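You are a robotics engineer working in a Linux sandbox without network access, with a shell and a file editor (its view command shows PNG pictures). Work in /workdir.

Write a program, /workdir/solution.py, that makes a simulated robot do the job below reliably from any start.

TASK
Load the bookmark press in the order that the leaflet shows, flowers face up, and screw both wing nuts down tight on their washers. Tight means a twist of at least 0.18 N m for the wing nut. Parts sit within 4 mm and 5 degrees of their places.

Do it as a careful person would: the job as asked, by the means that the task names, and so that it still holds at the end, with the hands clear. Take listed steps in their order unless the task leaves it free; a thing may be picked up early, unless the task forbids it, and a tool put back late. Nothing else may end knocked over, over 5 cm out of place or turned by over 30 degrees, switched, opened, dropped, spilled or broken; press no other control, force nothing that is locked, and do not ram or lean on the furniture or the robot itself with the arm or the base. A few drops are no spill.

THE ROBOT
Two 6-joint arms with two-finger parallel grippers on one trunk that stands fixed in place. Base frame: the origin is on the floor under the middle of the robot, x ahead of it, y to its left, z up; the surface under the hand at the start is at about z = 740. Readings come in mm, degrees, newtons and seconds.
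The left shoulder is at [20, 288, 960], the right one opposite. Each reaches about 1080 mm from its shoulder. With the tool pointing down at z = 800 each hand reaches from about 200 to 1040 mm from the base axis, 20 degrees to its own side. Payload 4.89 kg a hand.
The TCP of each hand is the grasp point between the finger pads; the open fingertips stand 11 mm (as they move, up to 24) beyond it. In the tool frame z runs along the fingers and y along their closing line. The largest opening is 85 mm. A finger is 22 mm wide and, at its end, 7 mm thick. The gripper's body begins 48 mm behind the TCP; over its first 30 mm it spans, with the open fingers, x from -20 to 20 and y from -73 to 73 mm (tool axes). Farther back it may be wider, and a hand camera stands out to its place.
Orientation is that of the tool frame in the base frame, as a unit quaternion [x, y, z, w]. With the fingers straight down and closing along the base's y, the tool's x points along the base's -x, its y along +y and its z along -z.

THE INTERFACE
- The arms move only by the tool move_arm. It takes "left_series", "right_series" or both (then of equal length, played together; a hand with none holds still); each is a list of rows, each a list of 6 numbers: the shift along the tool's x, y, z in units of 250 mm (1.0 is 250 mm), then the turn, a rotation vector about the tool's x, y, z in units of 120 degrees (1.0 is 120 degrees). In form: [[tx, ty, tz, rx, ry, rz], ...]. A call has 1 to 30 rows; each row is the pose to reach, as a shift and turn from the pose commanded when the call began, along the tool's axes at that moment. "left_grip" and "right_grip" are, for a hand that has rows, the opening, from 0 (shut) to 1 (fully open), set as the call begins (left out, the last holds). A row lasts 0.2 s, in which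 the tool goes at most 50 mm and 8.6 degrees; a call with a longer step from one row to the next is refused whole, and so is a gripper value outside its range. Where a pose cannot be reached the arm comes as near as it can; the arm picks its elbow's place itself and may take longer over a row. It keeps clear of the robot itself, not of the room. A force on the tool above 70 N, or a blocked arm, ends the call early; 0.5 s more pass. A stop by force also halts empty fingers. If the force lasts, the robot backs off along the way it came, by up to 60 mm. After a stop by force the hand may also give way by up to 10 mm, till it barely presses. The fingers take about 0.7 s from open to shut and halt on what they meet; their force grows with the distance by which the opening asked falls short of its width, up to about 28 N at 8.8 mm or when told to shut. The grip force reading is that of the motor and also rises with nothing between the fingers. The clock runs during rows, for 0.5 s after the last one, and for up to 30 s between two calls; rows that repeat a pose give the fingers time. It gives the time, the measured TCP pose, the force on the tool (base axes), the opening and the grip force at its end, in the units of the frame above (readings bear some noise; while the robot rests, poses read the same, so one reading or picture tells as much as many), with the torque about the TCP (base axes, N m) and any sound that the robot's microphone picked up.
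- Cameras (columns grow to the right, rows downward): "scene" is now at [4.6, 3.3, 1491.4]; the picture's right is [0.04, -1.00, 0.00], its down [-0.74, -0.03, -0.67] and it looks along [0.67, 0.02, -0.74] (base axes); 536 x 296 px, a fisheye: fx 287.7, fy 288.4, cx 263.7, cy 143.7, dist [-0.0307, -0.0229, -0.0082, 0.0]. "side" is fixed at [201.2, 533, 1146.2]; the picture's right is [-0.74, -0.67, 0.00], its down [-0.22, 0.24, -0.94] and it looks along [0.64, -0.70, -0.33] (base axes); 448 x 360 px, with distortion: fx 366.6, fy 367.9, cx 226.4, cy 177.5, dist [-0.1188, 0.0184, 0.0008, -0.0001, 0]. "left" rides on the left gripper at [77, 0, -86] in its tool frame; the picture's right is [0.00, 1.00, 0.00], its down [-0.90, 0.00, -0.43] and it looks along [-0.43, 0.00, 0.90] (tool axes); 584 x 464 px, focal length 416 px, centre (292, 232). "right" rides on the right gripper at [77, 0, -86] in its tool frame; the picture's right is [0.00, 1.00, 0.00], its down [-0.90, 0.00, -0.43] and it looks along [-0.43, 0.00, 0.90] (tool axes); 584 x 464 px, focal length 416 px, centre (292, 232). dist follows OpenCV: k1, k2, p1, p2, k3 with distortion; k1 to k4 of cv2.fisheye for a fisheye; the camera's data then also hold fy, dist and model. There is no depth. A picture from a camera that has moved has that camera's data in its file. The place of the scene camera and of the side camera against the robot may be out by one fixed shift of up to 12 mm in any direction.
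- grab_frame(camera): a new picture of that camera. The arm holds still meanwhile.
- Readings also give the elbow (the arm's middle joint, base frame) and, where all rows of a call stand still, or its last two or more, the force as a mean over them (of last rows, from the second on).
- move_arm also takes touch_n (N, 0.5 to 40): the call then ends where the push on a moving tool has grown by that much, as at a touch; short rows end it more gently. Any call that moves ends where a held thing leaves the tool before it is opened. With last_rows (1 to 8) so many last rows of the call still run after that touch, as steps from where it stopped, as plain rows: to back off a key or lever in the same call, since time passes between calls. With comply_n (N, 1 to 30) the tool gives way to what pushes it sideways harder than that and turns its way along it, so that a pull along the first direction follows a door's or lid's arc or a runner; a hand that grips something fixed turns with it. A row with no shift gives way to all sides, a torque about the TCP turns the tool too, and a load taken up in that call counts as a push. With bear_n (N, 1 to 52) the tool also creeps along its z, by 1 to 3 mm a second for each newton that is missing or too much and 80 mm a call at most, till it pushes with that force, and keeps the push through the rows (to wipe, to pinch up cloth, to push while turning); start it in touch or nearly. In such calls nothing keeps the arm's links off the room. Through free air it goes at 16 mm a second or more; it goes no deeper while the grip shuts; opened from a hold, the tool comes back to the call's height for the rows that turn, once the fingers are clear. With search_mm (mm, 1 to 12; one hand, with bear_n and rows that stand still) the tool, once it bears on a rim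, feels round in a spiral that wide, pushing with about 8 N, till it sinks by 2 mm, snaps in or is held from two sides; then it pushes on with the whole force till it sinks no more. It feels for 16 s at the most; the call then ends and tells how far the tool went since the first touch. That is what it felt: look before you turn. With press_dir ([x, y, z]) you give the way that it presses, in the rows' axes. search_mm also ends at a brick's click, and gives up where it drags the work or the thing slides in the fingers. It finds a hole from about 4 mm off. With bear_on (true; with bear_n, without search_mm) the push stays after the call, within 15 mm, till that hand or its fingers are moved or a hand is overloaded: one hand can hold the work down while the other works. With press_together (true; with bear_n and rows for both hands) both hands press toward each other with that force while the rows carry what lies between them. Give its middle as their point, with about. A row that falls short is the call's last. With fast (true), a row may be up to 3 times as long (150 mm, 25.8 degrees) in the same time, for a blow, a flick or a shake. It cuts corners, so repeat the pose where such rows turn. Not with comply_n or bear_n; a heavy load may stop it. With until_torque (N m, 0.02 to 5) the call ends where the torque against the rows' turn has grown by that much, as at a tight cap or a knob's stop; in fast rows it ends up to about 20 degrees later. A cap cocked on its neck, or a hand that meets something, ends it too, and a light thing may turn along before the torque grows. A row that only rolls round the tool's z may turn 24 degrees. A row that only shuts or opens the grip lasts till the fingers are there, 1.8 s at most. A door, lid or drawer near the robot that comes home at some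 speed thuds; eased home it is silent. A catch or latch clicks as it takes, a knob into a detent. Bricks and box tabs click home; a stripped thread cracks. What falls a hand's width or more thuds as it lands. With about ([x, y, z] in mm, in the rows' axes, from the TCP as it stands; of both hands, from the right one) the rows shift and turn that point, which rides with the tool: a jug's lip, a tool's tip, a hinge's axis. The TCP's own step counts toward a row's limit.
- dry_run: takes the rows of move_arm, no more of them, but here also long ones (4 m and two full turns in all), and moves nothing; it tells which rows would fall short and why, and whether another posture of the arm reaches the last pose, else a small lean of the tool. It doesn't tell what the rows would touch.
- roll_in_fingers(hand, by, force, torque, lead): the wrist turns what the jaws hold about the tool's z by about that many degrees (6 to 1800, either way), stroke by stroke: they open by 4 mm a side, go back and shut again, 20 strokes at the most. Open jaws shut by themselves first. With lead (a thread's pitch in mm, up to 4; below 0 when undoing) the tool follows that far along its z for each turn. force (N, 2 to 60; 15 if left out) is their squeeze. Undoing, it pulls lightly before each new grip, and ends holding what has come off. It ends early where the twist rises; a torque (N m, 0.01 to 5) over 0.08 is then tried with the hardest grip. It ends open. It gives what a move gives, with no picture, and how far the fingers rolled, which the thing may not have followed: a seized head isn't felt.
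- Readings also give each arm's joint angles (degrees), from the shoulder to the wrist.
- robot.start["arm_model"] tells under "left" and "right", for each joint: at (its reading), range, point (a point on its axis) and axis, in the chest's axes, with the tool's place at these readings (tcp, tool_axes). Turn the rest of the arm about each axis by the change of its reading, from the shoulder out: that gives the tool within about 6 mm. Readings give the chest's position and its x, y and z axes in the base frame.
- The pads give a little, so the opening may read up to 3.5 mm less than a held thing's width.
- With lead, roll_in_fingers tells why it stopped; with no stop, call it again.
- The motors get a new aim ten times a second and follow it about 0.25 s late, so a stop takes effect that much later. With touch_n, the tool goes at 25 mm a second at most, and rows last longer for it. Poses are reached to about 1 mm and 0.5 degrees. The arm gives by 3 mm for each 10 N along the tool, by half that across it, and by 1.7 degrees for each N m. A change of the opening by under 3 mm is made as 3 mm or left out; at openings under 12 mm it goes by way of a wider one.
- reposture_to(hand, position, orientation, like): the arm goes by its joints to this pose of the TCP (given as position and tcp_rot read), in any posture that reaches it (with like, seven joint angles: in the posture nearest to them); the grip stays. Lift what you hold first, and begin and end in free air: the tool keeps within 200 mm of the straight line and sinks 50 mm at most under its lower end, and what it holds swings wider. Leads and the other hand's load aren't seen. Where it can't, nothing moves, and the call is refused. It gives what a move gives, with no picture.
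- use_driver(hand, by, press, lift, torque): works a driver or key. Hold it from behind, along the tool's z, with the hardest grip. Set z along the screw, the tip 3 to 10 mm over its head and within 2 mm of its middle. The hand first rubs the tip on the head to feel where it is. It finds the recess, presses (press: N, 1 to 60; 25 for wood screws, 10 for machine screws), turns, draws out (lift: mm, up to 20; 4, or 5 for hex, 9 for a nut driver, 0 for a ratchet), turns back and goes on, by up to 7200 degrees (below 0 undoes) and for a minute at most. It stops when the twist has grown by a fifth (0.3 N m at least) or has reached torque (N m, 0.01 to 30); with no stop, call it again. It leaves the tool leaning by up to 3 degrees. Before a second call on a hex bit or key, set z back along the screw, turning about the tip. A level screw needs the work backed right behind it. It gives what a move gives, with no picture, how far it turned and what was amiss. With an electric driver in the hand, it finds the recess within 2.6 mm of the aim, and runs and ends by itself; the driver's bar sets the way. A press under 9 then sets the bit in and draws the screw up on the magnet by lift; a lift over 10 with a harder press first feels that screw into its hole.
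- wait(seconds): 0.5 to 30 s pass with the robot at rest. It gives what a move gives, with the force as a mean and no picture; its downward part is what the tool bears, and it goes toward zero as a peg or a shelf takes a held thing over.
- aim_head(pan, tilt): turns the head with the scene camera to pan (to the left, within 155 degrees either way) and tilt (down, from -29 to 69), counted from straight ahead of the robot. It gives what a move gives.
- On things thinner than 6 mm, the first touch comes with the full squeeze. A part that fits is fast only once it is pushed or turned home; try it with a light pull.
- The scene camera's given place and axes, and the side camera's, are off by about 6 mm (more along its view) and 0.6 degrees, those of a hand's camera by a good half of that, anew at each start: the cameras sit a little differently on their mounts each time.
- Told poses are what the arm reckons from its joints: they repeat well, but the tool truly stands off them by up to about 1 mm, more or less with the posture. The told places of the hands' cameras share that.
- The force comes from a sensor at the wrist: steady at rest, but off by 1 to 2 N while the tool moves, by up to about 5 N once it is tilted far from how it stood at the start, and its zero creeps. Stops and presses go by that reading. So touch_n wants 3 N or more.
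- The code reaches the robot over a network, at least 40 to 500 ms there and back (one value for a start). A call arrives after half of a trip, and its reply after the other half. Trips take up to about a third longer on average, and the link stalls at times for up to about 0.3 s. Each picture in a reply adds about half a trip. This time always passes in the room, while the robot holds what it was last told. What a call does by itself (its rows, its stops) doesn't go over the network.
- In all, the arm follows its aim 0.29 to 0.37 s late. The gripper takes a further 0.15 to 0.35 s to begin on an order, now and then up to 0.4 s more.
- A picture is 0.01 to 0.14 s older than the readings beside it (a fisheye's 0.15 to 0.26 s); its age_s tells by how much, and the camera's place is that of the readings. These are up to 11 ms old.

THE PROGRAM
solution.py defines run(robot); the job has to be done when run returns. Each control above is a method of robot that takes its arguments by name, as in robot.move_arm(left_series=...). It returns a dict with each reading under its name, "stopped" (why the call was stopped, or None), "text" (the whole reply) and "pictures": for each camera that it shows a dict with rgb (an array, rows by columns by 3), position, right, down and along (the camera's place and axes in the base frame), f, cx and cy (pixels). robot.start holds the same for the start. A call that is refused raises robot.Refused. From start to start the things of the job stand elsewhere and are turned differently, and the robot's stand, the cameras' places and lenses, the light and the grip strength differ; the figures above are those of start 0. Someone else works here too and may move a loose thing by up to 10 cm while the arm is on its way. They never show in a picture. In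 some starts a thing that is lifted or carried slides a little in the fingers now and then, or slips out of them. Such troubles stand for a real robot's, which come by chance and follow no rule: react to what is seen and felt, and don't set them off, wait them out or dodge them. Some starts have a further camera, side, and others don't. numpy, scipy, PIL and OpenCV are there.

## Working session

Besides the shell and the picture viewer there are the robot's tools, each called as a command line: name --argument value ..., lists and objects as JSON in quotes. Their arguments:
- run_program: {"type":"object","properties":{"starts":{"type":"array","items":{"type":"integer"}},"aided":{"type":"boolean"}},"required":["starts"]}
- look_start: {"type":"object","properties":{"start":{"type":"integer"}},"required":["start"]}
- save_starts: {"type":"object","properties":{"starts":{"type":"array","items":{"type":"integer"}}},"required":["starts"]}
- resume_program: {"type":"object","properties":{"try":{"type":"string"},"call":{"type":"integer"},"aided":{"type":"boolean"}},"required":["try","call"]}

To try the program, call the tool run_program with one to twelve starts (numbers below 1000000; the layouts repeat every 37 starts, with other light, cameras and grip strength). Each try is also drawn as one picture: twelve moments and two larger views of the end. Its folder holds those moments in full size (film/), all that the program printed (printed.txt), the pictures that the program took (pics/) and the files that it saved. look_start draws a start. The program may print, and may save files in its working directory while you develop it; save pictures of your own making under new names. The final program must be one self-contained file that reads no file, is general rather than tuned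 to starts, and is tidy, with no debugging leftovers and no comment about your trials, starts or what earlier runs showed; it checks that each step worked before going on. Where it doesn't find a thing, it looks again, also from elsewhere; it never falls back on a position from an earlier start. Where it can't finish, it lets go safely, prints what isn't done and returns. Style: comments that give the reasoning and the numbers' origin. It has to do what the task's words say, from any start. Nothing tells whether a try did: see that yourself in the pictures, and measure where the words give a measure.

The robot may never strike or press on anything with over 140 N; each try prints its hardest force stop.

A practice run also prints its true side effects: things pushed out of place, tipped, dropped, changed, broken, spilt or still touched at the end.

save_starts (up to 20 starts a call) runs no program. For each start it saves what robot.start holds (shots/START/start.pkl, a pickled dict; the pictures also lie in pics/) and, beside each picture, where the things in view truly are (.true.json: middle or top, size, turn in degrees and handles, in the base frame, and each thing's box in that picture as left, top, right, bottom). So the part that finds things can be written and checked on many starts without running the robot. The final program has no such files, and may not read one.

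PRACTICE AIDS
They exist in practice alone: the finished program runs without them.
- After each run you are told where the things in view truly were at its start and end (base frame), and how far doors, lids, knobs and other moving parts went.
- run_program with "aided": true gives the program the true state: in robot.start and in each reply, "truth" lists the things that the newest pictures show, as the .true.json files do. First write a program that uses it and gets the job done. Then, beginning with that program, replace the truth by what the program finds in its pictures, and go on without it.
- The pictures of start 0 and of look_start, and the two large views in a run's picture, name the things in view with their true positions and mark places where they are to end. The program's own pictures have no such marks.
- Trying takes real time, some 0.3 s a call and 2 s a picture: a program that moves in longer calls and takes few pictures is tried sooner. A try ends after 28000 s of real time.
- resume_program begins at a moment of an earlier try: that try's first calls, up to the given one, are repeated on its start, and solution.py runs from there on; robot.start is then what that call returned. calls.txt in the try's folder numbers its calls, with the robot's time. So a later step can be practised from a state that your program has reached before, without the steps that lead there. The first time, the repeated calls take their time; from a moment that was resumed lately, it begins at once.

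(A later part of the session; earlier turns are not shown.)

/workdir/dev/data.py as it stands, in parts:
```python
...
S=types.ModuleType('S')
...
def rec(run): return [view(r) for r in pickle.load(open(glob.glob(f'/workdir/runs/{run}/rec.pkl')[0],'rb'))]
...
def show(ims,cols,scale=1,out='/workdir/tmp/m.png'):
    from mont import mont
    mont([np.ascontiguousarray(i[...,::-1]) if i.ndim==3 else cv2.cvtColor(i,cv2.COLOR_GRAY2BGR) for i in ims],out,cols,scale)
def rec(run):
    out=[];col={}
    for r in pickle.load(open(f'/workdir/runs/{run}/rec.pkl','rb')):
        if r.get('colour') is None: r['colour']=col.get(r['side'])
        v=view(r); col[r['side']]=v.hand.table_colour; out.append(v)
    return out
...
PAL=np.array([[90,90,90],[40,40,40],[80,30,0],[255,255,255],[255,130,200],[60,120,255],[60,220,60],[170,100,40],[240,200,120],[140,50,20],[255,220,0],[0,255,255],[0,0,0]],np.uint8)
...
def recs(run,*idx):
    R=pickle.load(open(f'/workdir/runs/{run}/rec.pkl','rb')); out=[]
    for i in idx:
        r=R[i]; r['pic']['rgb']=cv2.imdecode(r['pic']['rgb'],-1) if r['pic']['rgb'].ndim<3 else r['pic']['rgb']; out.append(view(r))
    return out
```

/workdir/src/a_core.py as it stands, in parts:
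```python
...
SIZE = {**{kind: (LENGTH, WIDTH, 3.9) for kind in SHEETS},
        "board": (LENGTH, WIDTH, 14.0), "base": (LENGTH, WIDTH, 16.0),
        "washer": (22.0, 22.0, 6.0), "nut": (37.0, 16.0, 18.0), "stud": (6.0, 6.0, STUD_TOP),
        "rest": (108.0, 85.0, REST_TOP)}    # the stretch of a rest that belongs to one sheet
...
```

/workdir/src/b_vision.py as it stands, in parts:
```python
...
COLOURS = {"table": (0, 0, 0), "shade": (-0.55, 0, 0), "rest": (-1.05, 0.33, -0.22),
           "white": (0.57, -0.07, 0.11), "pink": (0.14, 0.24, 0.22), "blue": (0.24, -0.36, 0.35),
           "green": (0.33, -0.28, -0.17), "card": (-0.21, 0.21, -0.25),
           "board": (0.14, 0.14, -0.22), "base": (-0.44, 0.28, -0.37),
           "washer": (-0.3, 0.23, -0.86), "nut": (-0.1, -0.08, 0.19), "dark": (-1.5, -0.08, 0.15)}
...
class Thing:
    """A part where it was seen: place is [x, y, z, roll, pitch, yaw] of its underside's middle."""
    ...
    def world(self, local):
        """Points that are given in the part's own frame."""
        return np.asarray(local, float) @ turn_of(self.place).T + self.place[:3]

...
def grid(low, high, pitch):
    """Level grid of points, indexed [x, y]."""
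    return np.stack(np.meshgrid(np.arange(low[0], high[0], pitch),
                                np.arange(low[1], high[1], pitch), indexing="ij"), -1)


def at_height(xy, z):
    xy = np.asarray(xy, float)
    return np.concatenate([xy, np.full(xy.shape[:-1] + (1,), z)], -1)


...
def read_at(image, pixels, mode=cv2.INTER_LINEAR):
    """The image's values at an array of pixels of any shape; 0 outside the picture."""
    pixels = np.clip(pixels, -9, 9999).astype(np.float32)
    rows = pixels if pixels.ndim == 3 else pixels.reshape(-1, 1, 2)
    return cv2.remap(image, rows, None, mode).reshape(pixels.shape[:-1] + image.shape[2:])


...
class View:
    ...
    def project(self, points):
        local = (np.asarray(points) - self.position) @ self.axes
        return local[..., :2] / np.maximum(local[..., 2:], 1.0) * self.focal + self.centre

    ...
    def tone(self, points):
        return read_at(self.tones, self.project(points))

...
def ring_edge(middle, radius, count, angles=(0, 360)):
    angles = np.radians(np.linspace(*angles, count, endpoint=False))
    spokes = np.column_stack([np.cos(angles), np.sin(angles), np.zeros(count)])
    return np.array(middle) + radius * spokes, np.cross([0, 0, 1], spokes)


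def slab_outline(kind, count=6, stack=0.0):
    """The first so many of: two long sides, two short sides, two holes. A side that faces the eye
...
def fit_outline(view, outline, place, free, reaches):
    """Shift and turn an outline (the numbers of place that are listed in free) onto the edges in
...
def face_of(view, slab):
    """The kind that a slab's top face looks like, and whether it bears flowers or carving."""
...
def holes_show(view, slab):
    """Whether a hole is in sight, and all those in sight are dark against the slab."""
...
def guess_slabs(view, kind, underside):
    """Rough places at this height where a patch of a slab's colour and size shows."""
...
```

```bash
cd /workdir; cat > tmp/v.py <<'E'
import sys; sys.path.insert(0,'/workdir/dev')
from data import *
a=recs('021_start7',111,139,46)+recs('021_start18',27)+recs('021_start2',33)+recs('021_start22',115)
show([v.rgb for v in a],3)
for v in a: print(v.name,v.rec['by'],v.hand.side,v.tcp,v.position,v.table,v.hand.mount_error,v.rec['press'][0])
E
python tmp/v.py; grep "cal " runs/021_start*/log.txt
```

```text
pick fit right [ 762.9 -144.2  788.5] [ 685.67 -151.61  873.72] 738.8000000000001 [ 1.38 -1.15  0.64 -0.4   0.18  0.21] [ 708.32 -200.26  738.8     0.      0.     90.  ]
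look_at_press fit right [ 711.8 -209.8  870.7] [ 713.94 -132.18  955.86] 738.8000000000001 [ 1.38 -1.15  0.64 -0.4   0.18  0.21] [ 712.77 -204.8   740.2     0.      0.     89.57]
thread_slab load_layer right [ 708.3 -198.8  843.7] [ 706.82 -276.83  928.5 ] 738.8000000000001 [ 1.38 -1.15  0.64 -0.4   0.18  0.21] [ 708.65 -199.54  738.8     0.      0.     90.3 ]
look_at_press load_layer right [665.4 -54.9 871.2] [ 667.16 -133.54  955.26] 740.0 [ 1.25 -2.91  1.31 -0.28  0.3   0.1 ] [664.47 -60.63 740.1    0.     0.   -87.99]
look_at_press load_layer left [ 781.1 -121.5  869.7] [792.95 -43.93 951.69] 739.7 [-1.96 -3.68  3.3   0.14 -0.04 -0.22] [ 779.85 -115.8   740.1     0.      0.    -99.82]
tighten <lambda> left [756.2 -95.2 833.9] [ 820.33 -129.81  916.28] 740.2 [-2.2   2.55  5.06 -0.11  0.39 -0.03] [ 756.69 -140.73  740.2     0.      0.   -100.39]
runs/021_start1/log.txt:   >> cal left 740.3000000000001 [ 5.17 -0.73 -0.62 -0.26 -0.07 -0.28] 0.21881229661301574
runs/021_start1/log.txt:   >> cal right 740.0 [-4.69 -0.95  4.19 -0.04  0.41 -0.15] 0.05084373334379999
runs/021_start18/log.txt:   >> cal left 740.1 [-2.7   1.06  2.58  0.36  0.14  0.14] 0.07642837165917678
runs/021_start18/log.txt:   >> cal right 740.0 [ 1.25 -2.91  1.31 -0.28  0.3   0.1 ] 0.10107779031536855
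runs/021_start2/log.txt:   >> cal left 739.7 [-1.96 -3.68  3.3   0.14 -0.04 -0.22] 0.11674612093175536
runs/021_start2/log.txt:   >> cal right 740.1 [-2.87  1.02 -1.35 -0.28  0.3   0.24] 0.11310424536658102
runs/021_start22/log.txt:   >> cal left 740.2 [-2.2   2.55  5.06 -0.11  0.39 -0.03] 0.17448100973802388
runs/021_start22/log.txt:   >> cal right 740.7 [-1.9   0.28  0.85 -0.03  0.01  0.06] 0.07584646758904867
runs/021_start35/log.txt:   >> cal left 740.2 [ 1.49 -2.17  2.63  0.24 -0.16  0.06] 0.13207326948913573
runs/021_start35/log.txt:   >> cal right 740.0 [-2.87 -1.73 -2.11  0.43  0.02  0.09] 0.2030984946239689
runs/021_start7/log.txt:   >> cal left 740.2 [ 1.3  -1.97  6.04 -0.16  0.26  0.44] 0.11881650157087754
runs/021_start7/log.txt:   >> cal right 738.8000000000001 [ 1.38 -1.15  0.64 -0.4   0.18  0.21] 0.11972807399963563
```

View /workdir/tmp/m.png

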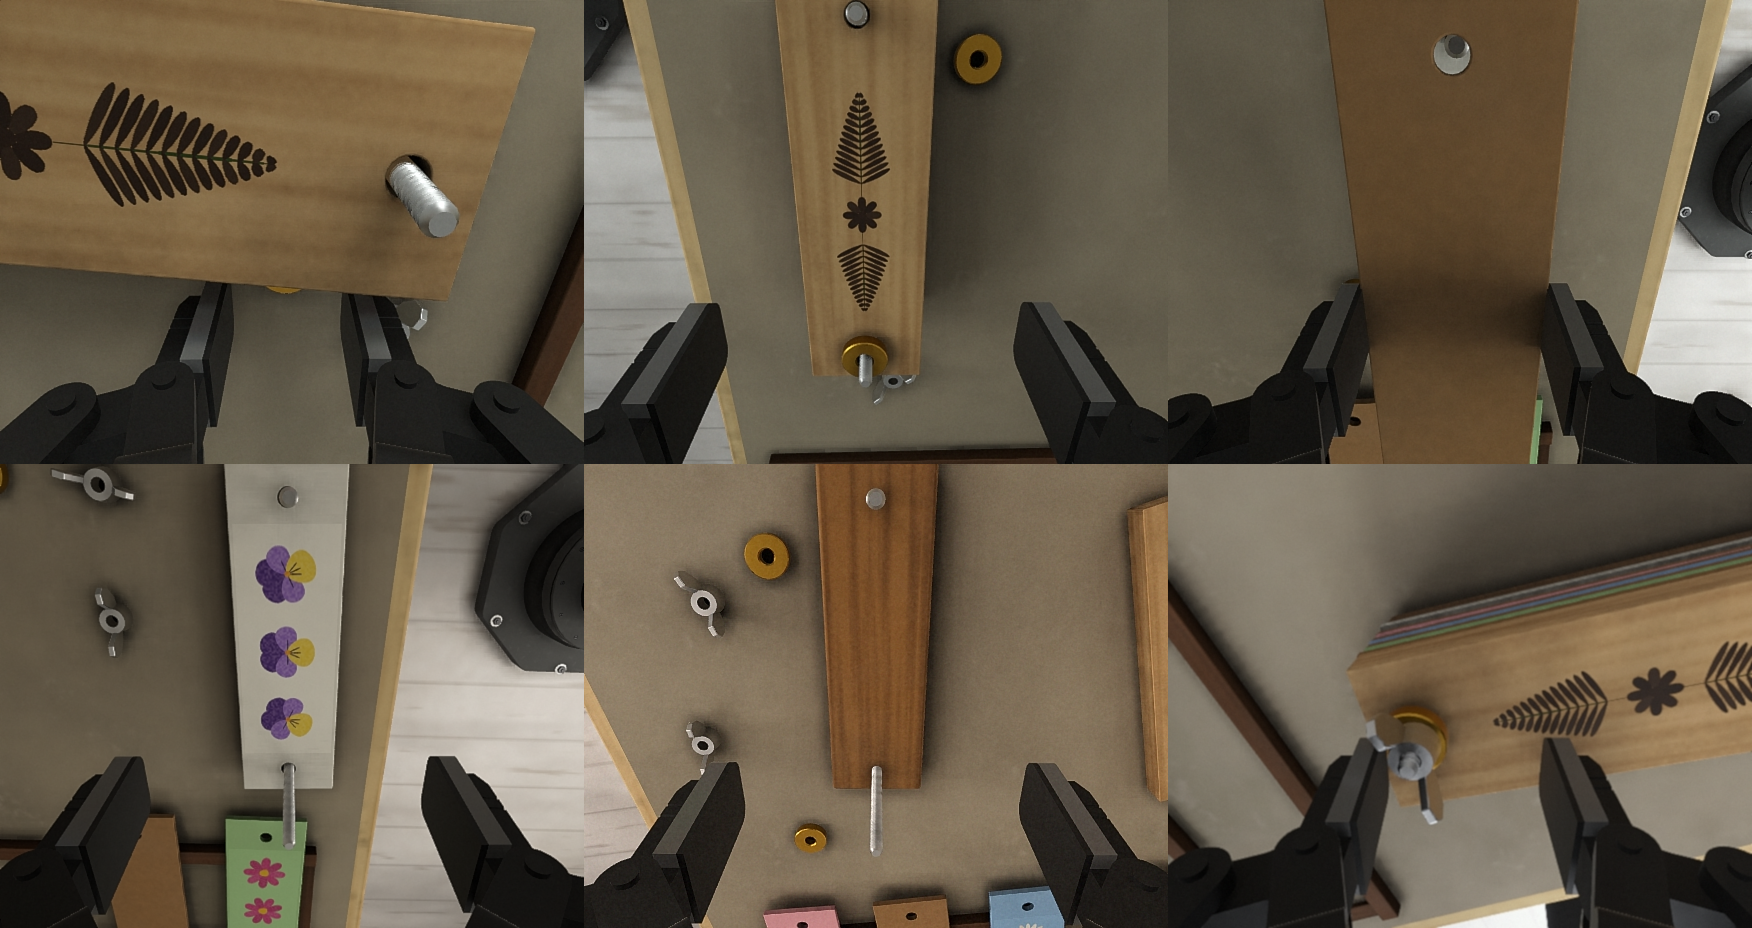

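```bash
cd /workdir; grep ">> \(stroke\|twist\|seated\|wings\|STEP\)" runs/021_start22/log.txt | sed -n '/tighten/,$p' | head -42 | cut -c1-200;  grep ">> twist" runs/021_start22/log.txt | rev | cut -c1-300 | rev; grep -B3 -m1 REFUSED runs/021_start22/log.txt | cut -c1-250; grep -c "NOTE.*out of reach" runs/021_*/log.txt; grep ">> \(twist\|seated\)" runs/021_start1/log.txt | cut -c1-900
```

```text
   >> STEP 495 tighten a wing nut
   >> wings (75, 0.61693746)
   >> stroke 0 False 15.2 [ 742.6  -212.2   833.2   -73.17    0.09   -0.07] [-1.2 -2.5  4.6] [-0.04  0.17  0.02]
   >> stroke 1 True 15.2 [ 742.4  -212.1   832.4   -55.28    0.05    0.1 ] [0.8 0.  0.3] [ 0.01  0.13 -0.11]
   >> twist [[-57.0, 0.04], [-59.0, 0.08], [-61.0, 0.08], [-64.0, 0.05], [-67.0, 0.06], [-69.0, 0.05], [-72.0, 0.02], [-74.0, 0.04], [-77.0, 0.07], [-79.0, 0.06], [-82.0, 0.09], [-84.0, 0.06], [-87.0,
   >> stroke 2 False 15.6 [ 743.1  -211.9   833.7   -73.01    0.07    0.09] [ 0.2 -0.4 -0.2] [0.08 0.09 0.01]
   >> stroke 3 False 15.6 [ 743.   -211.5   834.3   -73.17    0.02   -0.16] [ 0.3 -0.2  0.9] [0.18 0.11 0.  ]
   >> stroke 4 False 15.6 [ 742.4  -212.1   834.1   -73.17   -0.02    0.16] [ 0.8 -0.3 -0.3] [0.02 0.16 0.02]
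   >> stroke 5 False 15.6 [ 742.8  -211.3   834.3   -73.01    0.16    0.02] [1.2 0.  0.2] [ 0.07  0.21 -0.02]
   >> stroke 6 False 15.6 [ 742.2  -212.    834.3   -73.01    0.      0.  ] [1.1 0.  0.2] [0.02 0.21 0.01]
   >> stroke 7 False 15.6 [ 742.5  -211.7   834.4   -73.17    0.16    0.02] [ 0.6  2.5 -0.4] [0.05 0.08 0.01]
   >> stroke 8 False 15.6 [ 742.7  -212.6   834.2   -73.01    0.02   -0.16] [ 0.1 -0.5  0.4] [0.07 0.07 0.01]
   >> stroke 9 False 15.6 [ 743.1  -212.3   834.1   -73.17    0.14    0.18] [0.8 0.  0.1] [0.   0.15 0.01]
   >> stroke 10 False 15.6 [ 742.1  -212.3   834.9   -73.01    0.16    0.02] [ 0.3 -0.3  0.4] [0.02 0.14 0.01]
   >> stroke 11 True 15.6 [ 742.1  -211.8   834.4   -55.79   -0.11   -0.2 ] [ 0.8 -0.4 -0.4] [ 0.07  0.19 -0.07]
   >> twist [[-58.0, 0.07], [-60.0, 0.05], [-63.0, 0.06], [-65.0, 0.05], [-68.0, 0.07], [-70.0, 0.07], [-73.0, 0.06], [-75.0, 0.08], [-78.0, 0.08], [-80.0, 0.07], [-83.0, 0.06], [-85.0, 0.08], [-88.0,
   >> stroke 12 True 15.6 [ 742.6  -212.    834.9     7.34    0.      0.  ] [ 0.6  1.4 -0.3] [-0.03  0.11 -0.02]
   >> twist [[6.0, 0.23], [5.0, 0.28], [4.0, 0.32], [3.0, 0.46]]
   >> seated -1.5
   >> STEP 634 put on a wing nut
   >> STEP 662 tighten a wing nut
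   >> wings (66, 0.52388793)
   >> stroke 0 False 15.6 [ 770.4   -68.5   833.5  -124.21    0.15    0.21] [-1.3  2.9  4. ] [-0.03 -0.1   0.01]
   >> stroke 1 False 15.2 [ 769.8   -69.    832.2  -124.31   -0.05    0.1 ] [-0.1  1.1  0.4] [-0.04 -0.05  0.02]
   >> stroke 2 False 14.8 [ 770.4   -68.4   833.1  -124.72    0.15    0.21] [0.3 2.6 0. ] [ 0.05 -0.08 -0.01]
   >> stroke 3 False 14.4 [ 770.1   -68.7   833.9  -124.46    0.      0.  ] [ 0.3  2.9 -0.2] [-0.08 -0.12  0.  ]
   >> stroke 4 False 14.4 [ 769.8   -68.4   833.6  -124.72    0.1     0.05] [ 1.   2.8 -0.2] [ 0.   -0.09  0.01]
   >> stroke 5 False 14.4 [ 770.4   -68.3   833.4  -124.72    0.1     0.05] [ 0.4  3.3 -0.1] [-0.03 -0.08  0.  ]
   >> stroke 6 False 14.4 [ 770.1   -68.6   833.8  -124.56    0.1     0.05] [-0.8  0.1  0.4] [ 0.04 -0.11 -0.01]
   >> stroke 7 False 14.4 [ 770.1   -68.6   833.5  -124.87   -0.1    -0.05] [ 0.7  3.7 -0.4] [-0.07 -0.04  0.  ]
   >> stroke 8 False 14.4 [ 770.1   -68.6   833.8  -124.31   -0.05    0.1 ] [0.  1.1 0. ] [-0.03 -0.06 -0.01]
   >> stroke 9 False 14.4 [ 770.1   -68.6   833.8  -124.56    0.1     0.05] [-0.2  0.4  0.2] [-0.01 -0.07 -0.04]
   >> stroke 10 False 14.4 [ 770.1   -68.5   834.2  -124.46    0.3     0.16] [ 0.7  3.2 -0.1] [-0.02 -0.06  0.  ]
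   >> stroke 11 True 14.4 [769.8  -68.4  834.   -89.35   0.16   0.  ] [-0.7  1.1  0.4] [-0.05 -0.14 -0.09]
   >> twist [[-91.0, 0.1], [-93.0, 0.09], [-96.0, 0.09], [-98.0, 0.08], [-101.0, 0.09], [-103.0, 0.08], [-106.0, 0.1], [-108.0, 0.12], [-111.0, 0.09], [-113.0, 0.11], [-115.0, 0.1], [-118.0, 0.11], [-
   >> seated 3.0
   >> STEP 786 look over the table
   >> STEP 808 tighten a wing nut
   >> STEP 811 look over the table
   >> STEP 828 tighten a wing nut
   >> STEP 831 look over the table
   >> STEP 848 tighten a wing nut
#810 travel<look_at_press<tighten move_arm {'left_series': '30 rows to [22.6, 45.6, -2.1, 4.8, 9.1, 232.1]', 'left_grip': 1.0}
   t=1687.2 p=[754.1 -96.7 872.6 155.5   2.    5.1] F=[-0.6, 0.7, 0.0] T=[-0.11, -0.08, -0.04] gap=85.1 NOTE ['left hand out of reach, approached as far as the arm can: row 1 (row 1: joint 6 at its end (1 is at the shoulder); short by 1.0 mm and 8.0 
#811 travel<look_at_press<tighten move_arm {'left_series': '6 rows to [24.3, 48.9, -3.2, 10.0, 11.7, 255.1]', 'left_grip': 1.0}
   >> REFUSED row 1 steps farther than a row can; nothing moved
runs/021_start1/log.txt:2
runs/021_start18/log.txt:0
runs/021_start2/log.txt:0
runs/021_start22/log.txt:56
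runs/021_start35/log.txt:2
runs/021_start7/log.txt:0
   >> twist [[-71.0, 0.07], [-73.0, 0.07], [-76.0, 0.09], [-78.0, 0.09], [-81.0, 0.08], [-83.0, 0.07], [-86.0, 0.07], [-88.0, 0.07], [-91.0, 0.06], [-93.0, 0.11], [-96.0, 0.08], [-98.0, 0.09], [-101.0, 0.06], [-104.0, 0.09], [-106.0, 0.1], [-108.0, 0.1], [-111.0, 0.09], [-113.0, 0.07], [-116.0, 0.08], [-118.0, 0.12], [-121.0, 0.08], [-123.0, 0.1], [-126.0, 0.08], [-128.0, 0.09], [-131.0, 0.06], [-134.0, 0.06], [-136.0, 0.09], [-138.0, 0.09], [-141.0, 0.08], [-143.0, 0.08]]
   >> twist [[-27.0, 0.04], [-30.0, 0.06], [-32.0, 0.06], [-35.0, 0.07], [-37.0, 0.06], [-40.0, 0.05], [-42.0, 0.06], [-45.0, 0.04], [-47.0, 0.05], [-50.0, 0.03], [-52.0, 0.03], [-55.0, 0.06], [-57.0, 0.05], [-60.0, 0.04], [-62.0, 0.05], [-65.0, 0.08], [-68.0, 0.06], [-70.0, 0.06], [-72.0, 0.06], [-75.0, 0.04], [-77.0, 0.06], [-80.0, 0.05], [-82.0, 0.03], [-85.0, 0.05], [-87.0, 0.06], [-90.0, 0.06], [-93.0, 0.04], [-95.0, 0.04], [-97.0, 0.05], [-100.0, 0.02], [-103.0, 0.04], [-105.0, 0.07], [-108.0, 0.05], [-110.0, 0.05], [-112.0, 0.05], [-115.0, 0.06], [-117.0, 0.05], [-120.0, 0.07], [-122.0, 0.08], [-125.0, 0.05], [-128.0, 0.07], [-130.0, 0.06], [-132.0, 0.08], [-135.0, 0.06], [-137.0, 0.25], [-138.0, 0.23], [-140.0, 0.17], [-142.0, 0.18]]
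   >> twist [[35.0, 0.11], [32.0, 0.1], [30.0, 0.09], [27.0, 0.12], [25.0, 0.06], [22.0, 0.05], [20.0, 0.03], [17.0, 0.01], [14.0, -0.05], [12.0, 0.05], [10.0, 0.14], [7.0, 0.25], [7.0, 0.33], [5.0, 0.45]]
   >> seated -1.5
   >> twist [[-119.0, 0.07], [-121.0, 0.07], [-124.0, 0.06], [-126.0, 0.06], [-129.0, 0.07], [-131.0, 0.06], [-134.0, 0.06], [-136.0, 0.07], [-139.0, 0.08], [-141.0, 0.07], [-144.0, 0.09], [-146.0, 0.09], [-149.0, 0.07], [-151.0, 0.08], [-154.0, 0.08], [-156.0, 0.08], [-159.0, 0.07], [-161.0, 0.08], [-164.0, 0.07], [-166.0, 0.06], [-169.0, 0.08], [-171.0, 0.09], [-174.0, 0.08], [-176.0, 0.11], [-179.0, 0.01], [179.0, 0.1], [176.0, 0.02], [174.0, 0.06], [172.0, 0.07], [169.0, 0.09], [166.0, 0.1], [164.0, 0.09], [162.0, 0.12], [162.0, 0.06], [162.0, 0.04], [161.0, 0.05], [161.0, 0.04], [161.0, 0.07], [161.0, 0.0], [161.0, 0.07], [161.0, 0.06], [161.0, 0.08], [160.0, 0.06], [160.0, 0.05], [160.0, 0.08], [160.0, 0.08], [160.0, 0.08], [160.0, 0.07], [159.0, 0.08], [159.0, 0.09], [159.0, 0.04], [159.0, 0.06], [159.0, 0.08], [158.0, 0.08], [158.0, 0.05], [158.0, 0.08], [158.0, 0.1], [158.0, 0.0
   >> seated 0.0bash: rev: command not found
bash: rev: command not found
```

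```bash
cd /workdir; awk '/STEP.*layer 2/{c++} c==1' runs/021_start7/log.txt | head -75 | cut -c1-200; grep -A3 "touch_table" runs/021_start7/log.txt | cut -c1-260 | tail -14
```

```text
   >> STEP 165 put on layer 2 (card)
#166 travel<park<use move_arm {'left_series': '17 rows to [432.2, -167.1, -215.9, 0.5, -0.2, -89.8]'}
   t=341.2 p=[ 540.2  230.3 1020.4   -0.2   -0.2    0. ] F=[0.7, -0.3, -0.9] T=[0.04, 0.08, 0.0] gap=67.9 
#167 travel<look_at_press<load_layer move_arm {'right_series': '15 rows to [-170.4, 294.7, 149.3, 0.0, 0.1, -90.1]', 'right_grip': 1.0}
   t=345.1 p=[ 710.7 -194.8  870.8   90.    -0.2   -0.1] F=[0.0, -0.3, 0.9] T=[0.03, -0.04, 0.0] gap=85.3 
#168 look_at_press<load_layer grab_frame {'camera': 'right'}
   >> view 43
   >> refit white 1.5 [-0.67 -0.01  0.46  0.    0.    0.09] [1. 1.] [1. 1.]
   >> top white (0.46155200929172224, ('white', True))
   >> stud [0.4 0.4] [0.42 0.41] [0.75 0.35] 0.96
   >> far [-0.31 -0.74  0.    0.    0.    0.  ] [1. 1. 1.] [0.81 1.   0.65]
#169 travel<look_at<load_layer move_arm {'right_series': '11 rows to [291.2, -42.9, -8.6, 0.1, -0.0, -2.0]', 'right_grip': 1.0}
   t=348.6 p=[ 753.4 -486.7  879.1   92.3   -0.1    0.1] F=[0.1, 0.5, 0.3] T=[-0.08, 0.01, 0.02] gap=85.3 
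#170 look_at<load_layer grab_frame {'camera': 'right'}
   >> view 44
#171 travel<pick<load_layer move_arm {'right_series': '9 rows to [-6.3, 0.5, 89.2, 0.0, 0.0, 0.1]', 'right_grip': 0.78}
   t=351.7 p=[ 752.8 -480.9  790.3   91.8   -0.     0.2] F=[-0.2, 0.0, 0.4] T=[0.0, -0.04, 0.01] gap=66.4 
#172 pick<load_layer grab_frame {'camera': 'right'}
   >> view 45
   >> refit card 1.5 [ 0.01 -0.29  0.    0.    0.    0.  ] [1. 1. 0. 1. 1. 1.] [1.   1.   1.   0.65 1.  ]
#173 feel<pick<load_layer move_arm {'right_series': '9 rows to [-0.2, -0.0, 24.0, -0.0, 0.0, -0.0]', 'touch_n': 3.5}
   t=354.8 p=[ 752.8 -480.2  765.9   91.8   -0.1    0.1] F=[0.0, 0.0, 0.9] T=[-0.01, -0.01, 0.02] gap=66.4 
#174 settle<pick<load_layer move_arm {'right_series': '4 rows to [-0.0, -0.0, -0.1, 0.0, 0.0, -0.0]'}
   t=356.5 p=[ 752.7 -480.2  765.9   91.8   -0.1    0.1] F=[-0.1, -0.2, 0.6] T=[0.02, -0.02, 0.01] gap=66.4 
#175 grip<pick<load_layer move_arm {'right_series': '6 rows to [0.0, 0.0, 0.0, 0.0, 0.0, 0.0]', 'right_grip': 0.0}
   t=359.1 p=[ 752.8 -480.2  766.    91.8   -0.     0.2] F=[-0.2, -0.1, 0.9] T=[0.03, -0.05, 0.01] gap=53.9 
   >> pick right card [ 752.88 -480.19  747.8     0.      0.    -88.04] miss [-0.08 -0.01 -0.3  -0.18 -0.    0.16] gap 53.9
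#176 reach<carry<thread_slab move_arm {'right_series': '2 rows to [-0.0, 0.0, -12.1, 0.0, 0.0, 0.0]'}
   t=360.4 p=[ 752.8 -480.4  778.1   91.8   -0.     0.2] F=[0.2, -0.2, 0.2] T=[0.01, 0.04, 0.01] gap=53.9 
#177 reach<carry<thread_slab move_arm {'right_series': '2 rows to [-21.1, 9.3, 0.0, 0.0, 0.0, 0.3]'}
   t=361.7 p=[ 742.8 -459.7  778.2   91.8   -0.     0.2] F=[-0.4, -0.3, 0.6] T=[0.05, -0.07, 0.0] gap=53.9 
#178 reach<carry<thread_slab move_arm {'right_series': '2 rows to [-0.1, -0.0, -5.9, -0.0, 0.0, 0.1]'}
   t=362.9 p=[ 742.5 -459.5  784.3   91.8   -0.     0.2] F=[-0.1, -0.7, 0.1] T=[0.11, -0.02, 0.01] gap=53.9 
#179 reach<carry<thread_slab move_arm {'right_series': '5 rows to [-69.9, 31.2, 0.2, 0.0, -0.1, 1.3]'}
   t=364.8 p=[ 710.2 -390.1  783.8   90.4    0.1   -0.1] F=[0.0, -0.6, 0.5] T=[0.08, -0.02, 0.01] gap=53.9 
#180 thread_slab<load_layer move_arm {'right_series': '3 rows to [-0.1, -0.0, -69.2, 0.0, 0.0, 0.0]'}
   t=366.5 p=[ 709.3 -389.9  853.2   90.4    0.    -0.2] F=[-0.3, -0.2, 0.2] T=[0.03, -0.05, 0.02] gap=53.9 
#181 travel<thread_slab<load_layer move_arm {'right_series': '7 rows to [-190.7, -0.1, 10.3, -0.0, -0.1, 0.0]'}
   t=368.7 p=[ 708.6 -198.6  842.6   90.4    0.1   -0.1] F=[0.0, -0.5, 0.4] T=[0.07, -0.01, 0.01] gap=53.9 
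#182 settle<thread_slab<load_layer move_arm {'right_series': '4 rows to [0.2, -0.0, -0.1, -0.0, -0.1, 0.0]'}
   t=370.4 p=[ 708.6 -198.8  842.6   90.4    0.1   -0.1] F=[0.1, -0.4, 0.4] T=[0.06, -0.01, 0.0] gap=53.9 
#183 settle<thread_slab<load_layer move_arm {'right_series': '4 rows to [0.7, -0.0, -0.4, -0.1, -0.2, 0.1]'}
   t=372.1 p=[ 709.3 -200.5  843.5   90.4   -0.1    0.6] F=[-0.5, 0.0, 0.4] T=[0.0, -0.09, 0.01] gap=53.9 
#184 settle<thread_slab<load_layer move_arm {'right_series': '4 rows to [-0.8, 0.6, 0.4, 0.1, 0.3, 0.1]'}
   t=373.7 p=[ 708.3 -199.8  842.7   89.8    0.1   -0.1] F=[-0.3, 0.0, 0.8] T=[0.0, -0.03, 0.02] gap=53.9 
#185 settle<thread_slab<load_layer move_arm {'right_series': '4 rows to [-0.3, -0.2, -0.3, -0.1, -0.2, -0.4]'}
   t=375.4 p=[ 708.4 -199.9  842.7   90.4   -0.4    0.2] F=[-0.4, 0.1, 0.6] T=[-0.01, -0.07, 0.01] gap=53.9 
#186 settle<thread_slab<load_layer move_arm {'right_series': '4 rows to [-0.4, -0.2, -0.3, 0.4, 0.1, 0.1]'}
   t=377.0 p=[ 708.3 -198.8  843.7   90.3    0.3    0.3] F=[-0.4, 0.1, 0.6] T=[-0.01, -0.09, 0.01] gap=53.9 
#187 thread_slab<load_layer grab_frame {'camera': 'right'}
   >> view 46
   >> refit card 1.5 [-0.1   0.15 -0.59  0.    0.09  0.01] [0.68 0.66 0.   0.   1.   0.  ] [1.   1.   0.65]
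   >> stud [-1.4 -0.6] [-1.34 -0.62] [0.86 0.85] 0.99
   >> STEP 187 look over the table
#188 grip<let_go<survey move_arm {'right_series': '6 rows to [0.0, 0.0, 0.0, 0.0, 0.0, 0.0]', 'right_grip': 0.0}
   t=379.5 p=[ 708.4 -198.8  843.7   90.3    0.3    0.3] F=[-0.7, 0.2, 0.8] T=[-0.03, -0.13, 0.01] gap=53.9 
#189 reach<carry<put_down move_arm {'right_series': '2 rows to [-0.0, -0.0, -4.3, 0.0, 0.0, 0.0]'}
   t=380.9 p=[ 708.6 -198.8  847.8   90.3    0.3    0.3] F=[-0.3, 0.0, 0.3] T=[-0.01, -0.06, 0.0] gap=53.9 
#190 reach<carry<put_down move_arm {'right_series': '13 rows to [281.7, -42.6, -1.1, -0.3, 0.2, -1.4]'}
   t=384.4 p=[ 752.6 -479.9  847.6   91.8    0.2    0. ] F=[0.2, 0.5, 0.2] T=[-0.08, 0.02, 0.02] gap=53.9 
#191 feel<put_down<let_go move_arm {'right_series': '29 rows to [0.2, -0.0, 80.9, -0.0, -0.0, 0.0]', 'touch_n': 3.5}
   t=391.0 p=[ 752.7 -480.5  767.    91.8    0.2    0. ] F=[0.0, 0.3, 0.8] T=[-0.06, -0.02, 0.03] gap=53.9 
#192 grip<release<put_down move_arm {'right_series': '6 rows to [0.0, 0.0, 0.0, 0.0, 0.0, 0.0]', 'right_grip': 0.78}
   t=393.5 p=[ 752.7 -480.5  767.    91.8    0.2    0. ] F=[-0.1, -0.1, 0.6] T=[-0.01, -0.03, 0.04] gap=66.1 
#193 release<put_down<let_go move_arm {'right_series': '4 rows to [-0.0, -0.0, -24.0, 0.0, 0.0, 0.0]'}
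   t=395.2 p=[ 752.5 -480.5  791.1   91.8    0.2    0. ] F=[0.1, 0.2, 0.2] T=[-0.06, 0.0, 0.01] gap=66.1 
#194 grip<let_go<survey move_arm {'right_series': '6 rows to [0.0, 0.0, 0.0, 0.0, 0.0, 0.0]', 'right_grip': 0.94}
   t=397.6 p=[ 752.5 -480.5  791.1   91.8    0.2    0. ] F=[-0.1, 0.2, 0.0] T=[-0.03, -0.03, 0.0] gap=80.9 
#195 let_go<survey move_arm {'right_series': '8 rows to [-0.0, -0.2, -80.0, 0.0, 0.0, 0.0]'}
   t=400.1 p=[ 752.9 -480.4  871.2   91.8    0.2    0. ] F=[0.1, 0.5, -0.3] T=[-0.09, -0.02, 0.01] gap=80.9 
#196 travel<park<use move_arm {'right_series': '13 rows to [3.0, 212.6, -149.4, -0.1, 0.1, 91.8]'}
   t=403.6 p=[ 540.4 -490.  1020.5   -0.2   -0.1    0.1] F=[-0.1, 0.3, 0.5] T=[-0.05, -0.03, 0.0] gap=80.9 
#197 travel<look_around<survey move_arm {'left_series': '12 rows to [-150.4, -319.8, 1.3, 0.0, -0.1, -0.1]', 'left_grip': 1.0}
   t=406.8 p=[ 690.6  -89.7 1018.2    0.2   -0.2    0.1] F=[1.0, -0.1, -1.2] T=[0.02, 0.14, 0.0] gap=84.7 
#198 look_around<survey grab_frame {'camera': 'left'}
   t=19.9 p=[ 693.4 -143.9  764.    -0.     0.2    0. ] F=[0.7, -0.2, 0.7] T=[0.0, 0.1, 0.01] gap=0.0 NOTE ["stopped in row 15 (left hand): the force on the tool changed by as much as was asked; the commanded pose now lies on the row's line, as far along as th
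#12 touch_table<survey move_arm {'left_series': '3 rows to [0.2, 0.9, -59.8, 0.0, 0.2, 0.0]'}
   t=21.3 p=[ 693.5 -142.4  823.6   -0.    -0.3   -0.2] F=[0.4, 0.9, -0.1] T=[-0.17, 0.04, -0.01] gap=0.0 
#13 travel<calibrate<survey move_arm {'left_series': '13 rows to [-8.4, 148.8, -1.6, -0.1, -0.1, -1.8]', 'left_grip': 1.0}
   t=26.7 p=[701.6   6.9 825.1   1.9  -0.2  -0.1] F=[0.2, -0.1, -0.5] T=[0.01, 0.04, -0.01] gap=85.3 
--
#35 travel<touch_table<survey move_arm {'right_series': '13 rows to [-71.9, 197.1, 229.6, -0.0, 0.0, 0.0]', 'right_grip': 0.0}
   t=71.0 p=[ 762.2 -232.6  788.9   -0.1    0.     0.2] F=[-0.2, 0.1, 1.1] T=[-0.02, -0.05, 0.02] gap=0.0 
#36 feel<touch_table<survey move_arm {'right_series': '23 rows to [0.0, -0.1, 40.0, 0.1, 0.0, -0.0]', 'touch_n': 3.5}
   t=74.9 p=[ 762.4 -232.4  762.6   -0.    -0.1    0.2] F=[-0.6, 0.0, 1.5] T=[0.0, -0.08, 0.01] gap=0.0 NOTE ["stopped in row 16 (right hand): the force on the tool changed by as much as was asked; the commanded pose now lies on the row's line, as far along as
#37 touch_table<survey move_arm {'right_series': '3 rows to [0.5, -0.4, -61.2, 0.2, -0.1, -0.0]'}
   t=76.4 p=[ 761.7 -233.4  824.1   -0.1   -0.    -0.2] F=[-0.1, 0.1, 0.1] T=[-0.01, -0.02, 0.0] gap=0.0 
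#38 travel<calibrate<survey move_arm {'right_series': '16 rows to [75.2, -251.5, 0.3, -0.1, -0.0, -0.1]', 'right_grip': 1.0}
   t=82.2 p=[ 686.4 -484.3  824.4   -0.1    0.3   -0.2] F=[0.0, 0.3, 0.6] T=[-0.05, -0.03, 0.0] gap=84.7 
```

```bash
cd /workdir; cat > tmp/v.py <<'E'
import sys; sys.path.insert(0,'/workdir/dev')
from data import *
a=recs('021_start22',58,80)
show([v.rgb for v in a],2)
for v in a:
    print(v.name,v.rec['by'],v.hand.side,v.tcp,v.position); print([(t['name'],t['centre'],t.get('yaw')) for t in v.truth])
E
python tmp/v.py; grep ">> stock" runs/021_start22/log.txt | head -3 | cut -c1-400
```

```text
look_at load_layer left [664.5  73.1 883.1] [663.74 145.6  965.8 ]
[('press base', [755.0, -140.0, 781.0], -100.0), ('white blotter', [756.0, -141.0, 758.0], -100.0), ('cover card', [920.0, 68.0, 751.0], -91.0), ('pink blotter', [755.0, -140.0, 766.0], -100.0), ('cover card', [754.0, -140.0, 762.0], -100.0), ('blue blotter', [756.0, -140.0, 774.0], -100.0), ('cover card', [755.0, -140.0, 778.0], -100.0), ('green blotter', [665.0, 67.0, 751.0], -91.0), ('cover card', [755.0, -140.0, 770.0], -100.0), ('top board', [960.0, -128.0, 747.0], -101.0), ('thick washer', [699.0, -140.0, 743.0], -102.0), ('thick washer', [714.0, -69.0, 743.0], 58.0), ('wing nut', [706.0, -289.0, 749.0], -152.0), ('wing nut', [660.0, -176.0, 749.0], -72.0), ('batten rest', [797.0, 67.0, 744.0], -90.0), ('viola seed tin', [758.0, -600.0, 748.0], -82.0)]
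look_at load_layer right [ 941.2 -138.9  883.2] [ 917.56 -217.4   963.35]
[('press base', [755.0, -140.0, 781.0], -100.0), ('white blotter', [756.0, -141.0, 758.0], -100.0), ('cover card', [756.0, -140.0, 785.0], -100.0), ('pink blotter', [755.0, -140.0, 766.0], -100.0), ('cover card', [754.0, -140.0, 762.0], -100.0), ('blue blotter', [756.0, -140.0, 773.0], -100.0), ('cover card', [755.0, -140.0, 777.0], -100.0), ('green blotter', [755.0, -141.0, 781.0], -100.0), ('cover card', [755.0, -140.0, 770.0], -100.0), ('top board', [960.0, -128.0, 747.0], -101.0), ('thick washer', [699.0, -140.0, 743.0], -102.0), ('thick washer', [714.0, -69.0, 743.0], 58.0), ('wing nut', [706.0, -289.0, 749.0], -152.0), ('wing nut', [660.0, -176.0, 749.0], -72.0), ('leaflet', [1143.0, -88.0, 873.0], -97.0), ('batten rest', [797.0, 67.0, 744.0], -90.0)]
   >> stock [ 849.09 -141.95  740.2     0.      0.    -80.63] base [('white', 834, 67), ('pink', 720, -419), ('blue', 890, -412), ('green', 664, 67), ('card', 919, 67), ('card', 749, 67), ('card', 975, -409), ('card', 806, -415), ('board', 959, -127), ('washer', 713, -69), ('washer', 698, -139), ('nut', 705, -288), ('nut', 771, -200)]
   >> stock [ 755.91 -140.07  740.2     0.      0.   -100.09] card [('green', 664, 67), ('card', 919, 67), ('board', 959, -127), ('washer', 698, -139), ('washer', 713, -69), ('nut', 659, -175), ('nut', 705, -288)]
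   >> stock [ 756.36 -139.71  740.2     0.      0.    -99.98] card [('board', 959, -127), ('washer', 713, -68), ('washer', 698, -139), ('nut', 705, -288), ('nut', 660, -176)]
```

View /workdir/tmp/m.png

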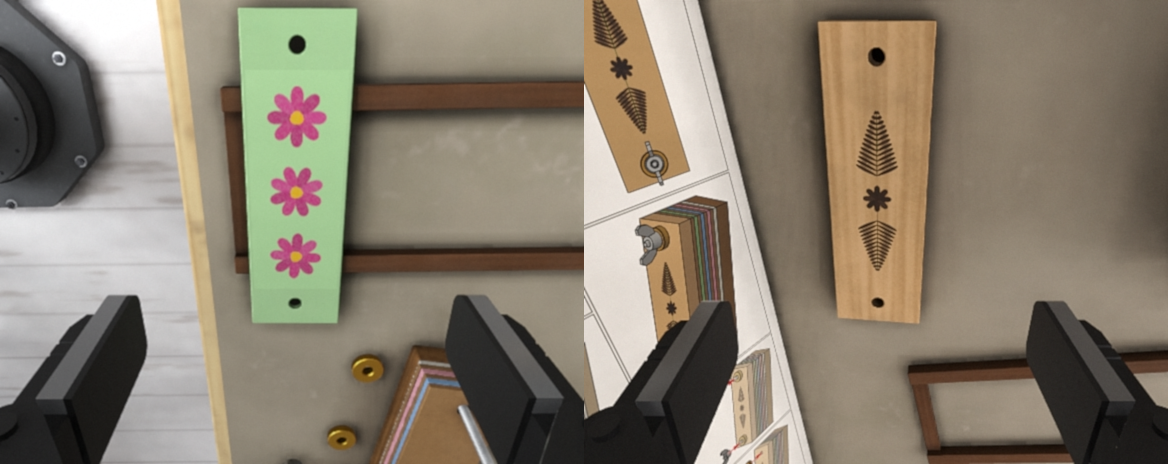

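```bash
cd /workdir; cat > tmp/v.py <<'E'
import sys; sys.path.insert(0,'/workdir/dev')
from data import *
a=recs('021_start22',58,80)
for v,k in zip(a,('green','board')):
    g=S.guess_slabs(v,k,v.table+(9 if k=='green' else 0)); print(k,np.array(g))
    for guess in g:
        per_mm=v.focal/np.linalg.norm(guess[:3]-v.position)
        place,seen,found=S.fit_outline(v,S.slab_outline(k,4),guess,(0,1,2,5),(6*per_mm,3*per_mm,3,2))
        t=S.Thing(k,place); print(place,seen,found,S.face_of(v,t),S.holes_show(v,t))
        pts=t.world(S.at_height(S.grid((-84,17),(85,25),3),4)); print(np.median(v.tone(pts).reshape(-1,3),0),S.COLOURS[k],v.hand.table_colour)
        for x in (73,-73):
            inner,outer=(t.world(S.ring_edge((x,0,S.SIZE[k][2]),r,12)[0]) for r in (1.5,8)); print(np.median(v.tone(outer),0),v.tone(inner)[:,0].mean(),[list(S.COLOURS)[i] for i in S.read_at(v.labels,v.project(outer),0)])
show([v.rgb for v in a]+[PAL[v.labels] for v in a],2)
E
python tmp/v.py
```

```text
green [[666.    67.63 749.2    0.     0.   -90.  ]
 [666.    10.63 749.2    0.     0.   -90.  ]
 [666.   124.63 749.2    0.     0.   -90.  ]]
[665.39  68.84 751.68   0.     0.   -90.89] [1. 1. 1. 1.] [1. 1. 1. 0.] ('green', np.True_) True
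[ 0.39 -0.27 -0.17] (0.33, -0.28, -0.17) [ 4.88  0.06 -0.13]
[ 0.3  -0.26 -0.16] -1.408134 ['green', 'green', 'green', 'green', 'green', 'green', 'green', 'green', 'green', 'green', 'green', 'green']
[ 0.41 -0.26 -0.17] -1.5961715 ['green', 'green', 'green', 'green', 'green', 'green', 'green', 'green', 'green', 'green', 'green', 'green']
[664.5   10.64 751.87   0.     0.   -90.86] [1. 1. 1. 1.] [0.68 0.68 0.   0.15] ('green', np.True_) False
[ 0.35 -0.26 -0.17] (0.33, -0.28, -0.17) [ 4.88  0.06 -0.13]
[-0.02 -0.    0.01] -0.019407606 ['table', 'table', 'table', 'table', 'table', 'table', 'table', 'table', 'table', 'table', 'table', 'table']
[ 0.39 -0.23 -0.14] 0.40379283 ['pink', 'pink', 'pink', 'green', 'green', 'green', 'green', 'green', 'green', 'green', 'table', 'pink']
[666.18 119.3  751.67   0.     0.   -90.93] [0.73 0.73 1.   0.  ] [0.97 0.97 0.3  0.  ] ('green', np.True_) False
[ 0.39 -0.26 -0.17] (0.33, -0.28, -0.17) [ 4.88  0.06 -0.13]
[ 0.37 -0.25 -0.16] 0.36745477 ['pink', 'pink', 'green', 'green', 'green', 'green', 'green', 'green', 'green', 'green', 'green', 'table']
[0. 0. 0.] 0.0 ['table', 'table', 'table', 'table', 'table', 'table', 'table', 'table', 'table', 'table', 'table', 'table']
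board [[ 958.6  -126.71  740.7     0.      0.     78.  ]
 [1009.6  -195.71  740.7     0.      0.    -10.  ]
 [1030.6   -87.71  740.7     0.      0.    -18.  ]]
[ 959.84 -127.35  742.85    0.      0.     78.87] [1. 1. 1. 1.] [1. 1. 0. 1.] ('board', np.True_) True
[ 0.06  0.14 -0.21] (0.14, 0.14, -0.22) [ 4.84  0.09 -0.14]
[ 0.16  0.13 -0.19] -1.2923137 ['board', 'board', 'board', 'board', 'board', 'board', 'board', 'board', 'board', 'board', 'board', 'board']
[ 0.07  0.14 -0.2 ] -2.6723478 ['board', 'board', 'board', 'board', 'board', 'board', 'board', 'board', 'board', 'board', 'board', 'board']
[1007.89 -199.13  746.52    0.      0.    -11.16] [1.   1.   0.45 1.  ] [0.02 0.43 0.78 1.  ] ('board', np.True_) False
[ 0.03  0.12 -0.13] (0.14, 0.14, -0.22) [ 4.84  0.09 -0.14]
[ 0.02  0.15 -0.24] 0.07956037 ['board', 'board', 'board', 'card', 'card', 'card', 'board', 'shade', 'shade', 'board', 'board', 'board']
[ 0.04  0.14 -0.2 ] 0.043604985 ['board', 'board', 'board', 'board', 'board', 'board', 'board', 'board', 'board', 'board', 'board', 'board']
[1028.4   -91.42  748.91    0.      0.    -15.44] [0.8 1.  1.  1. ] [0.17 0.14 0.4  0.3 ] ('board', np.True_) False
[-0.1   0.13 -0.16] (0.14, 0.14, -0.22) [ 4.84  0.09 -0.14]
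[ 0.09  0.14 -0.23] 0.10751208 ['nut', 'board', 'board', 'card', 'board', 'board', 'board', 'board', 'board', 'card', 'shade', 'nut']
[ 0.15  0.13 -0.19] 0.104993425 ['board', 'board', 'board', 'board', 'board', 'board', 'board', 'board', 'board', 'board', 'board', 'board']
```

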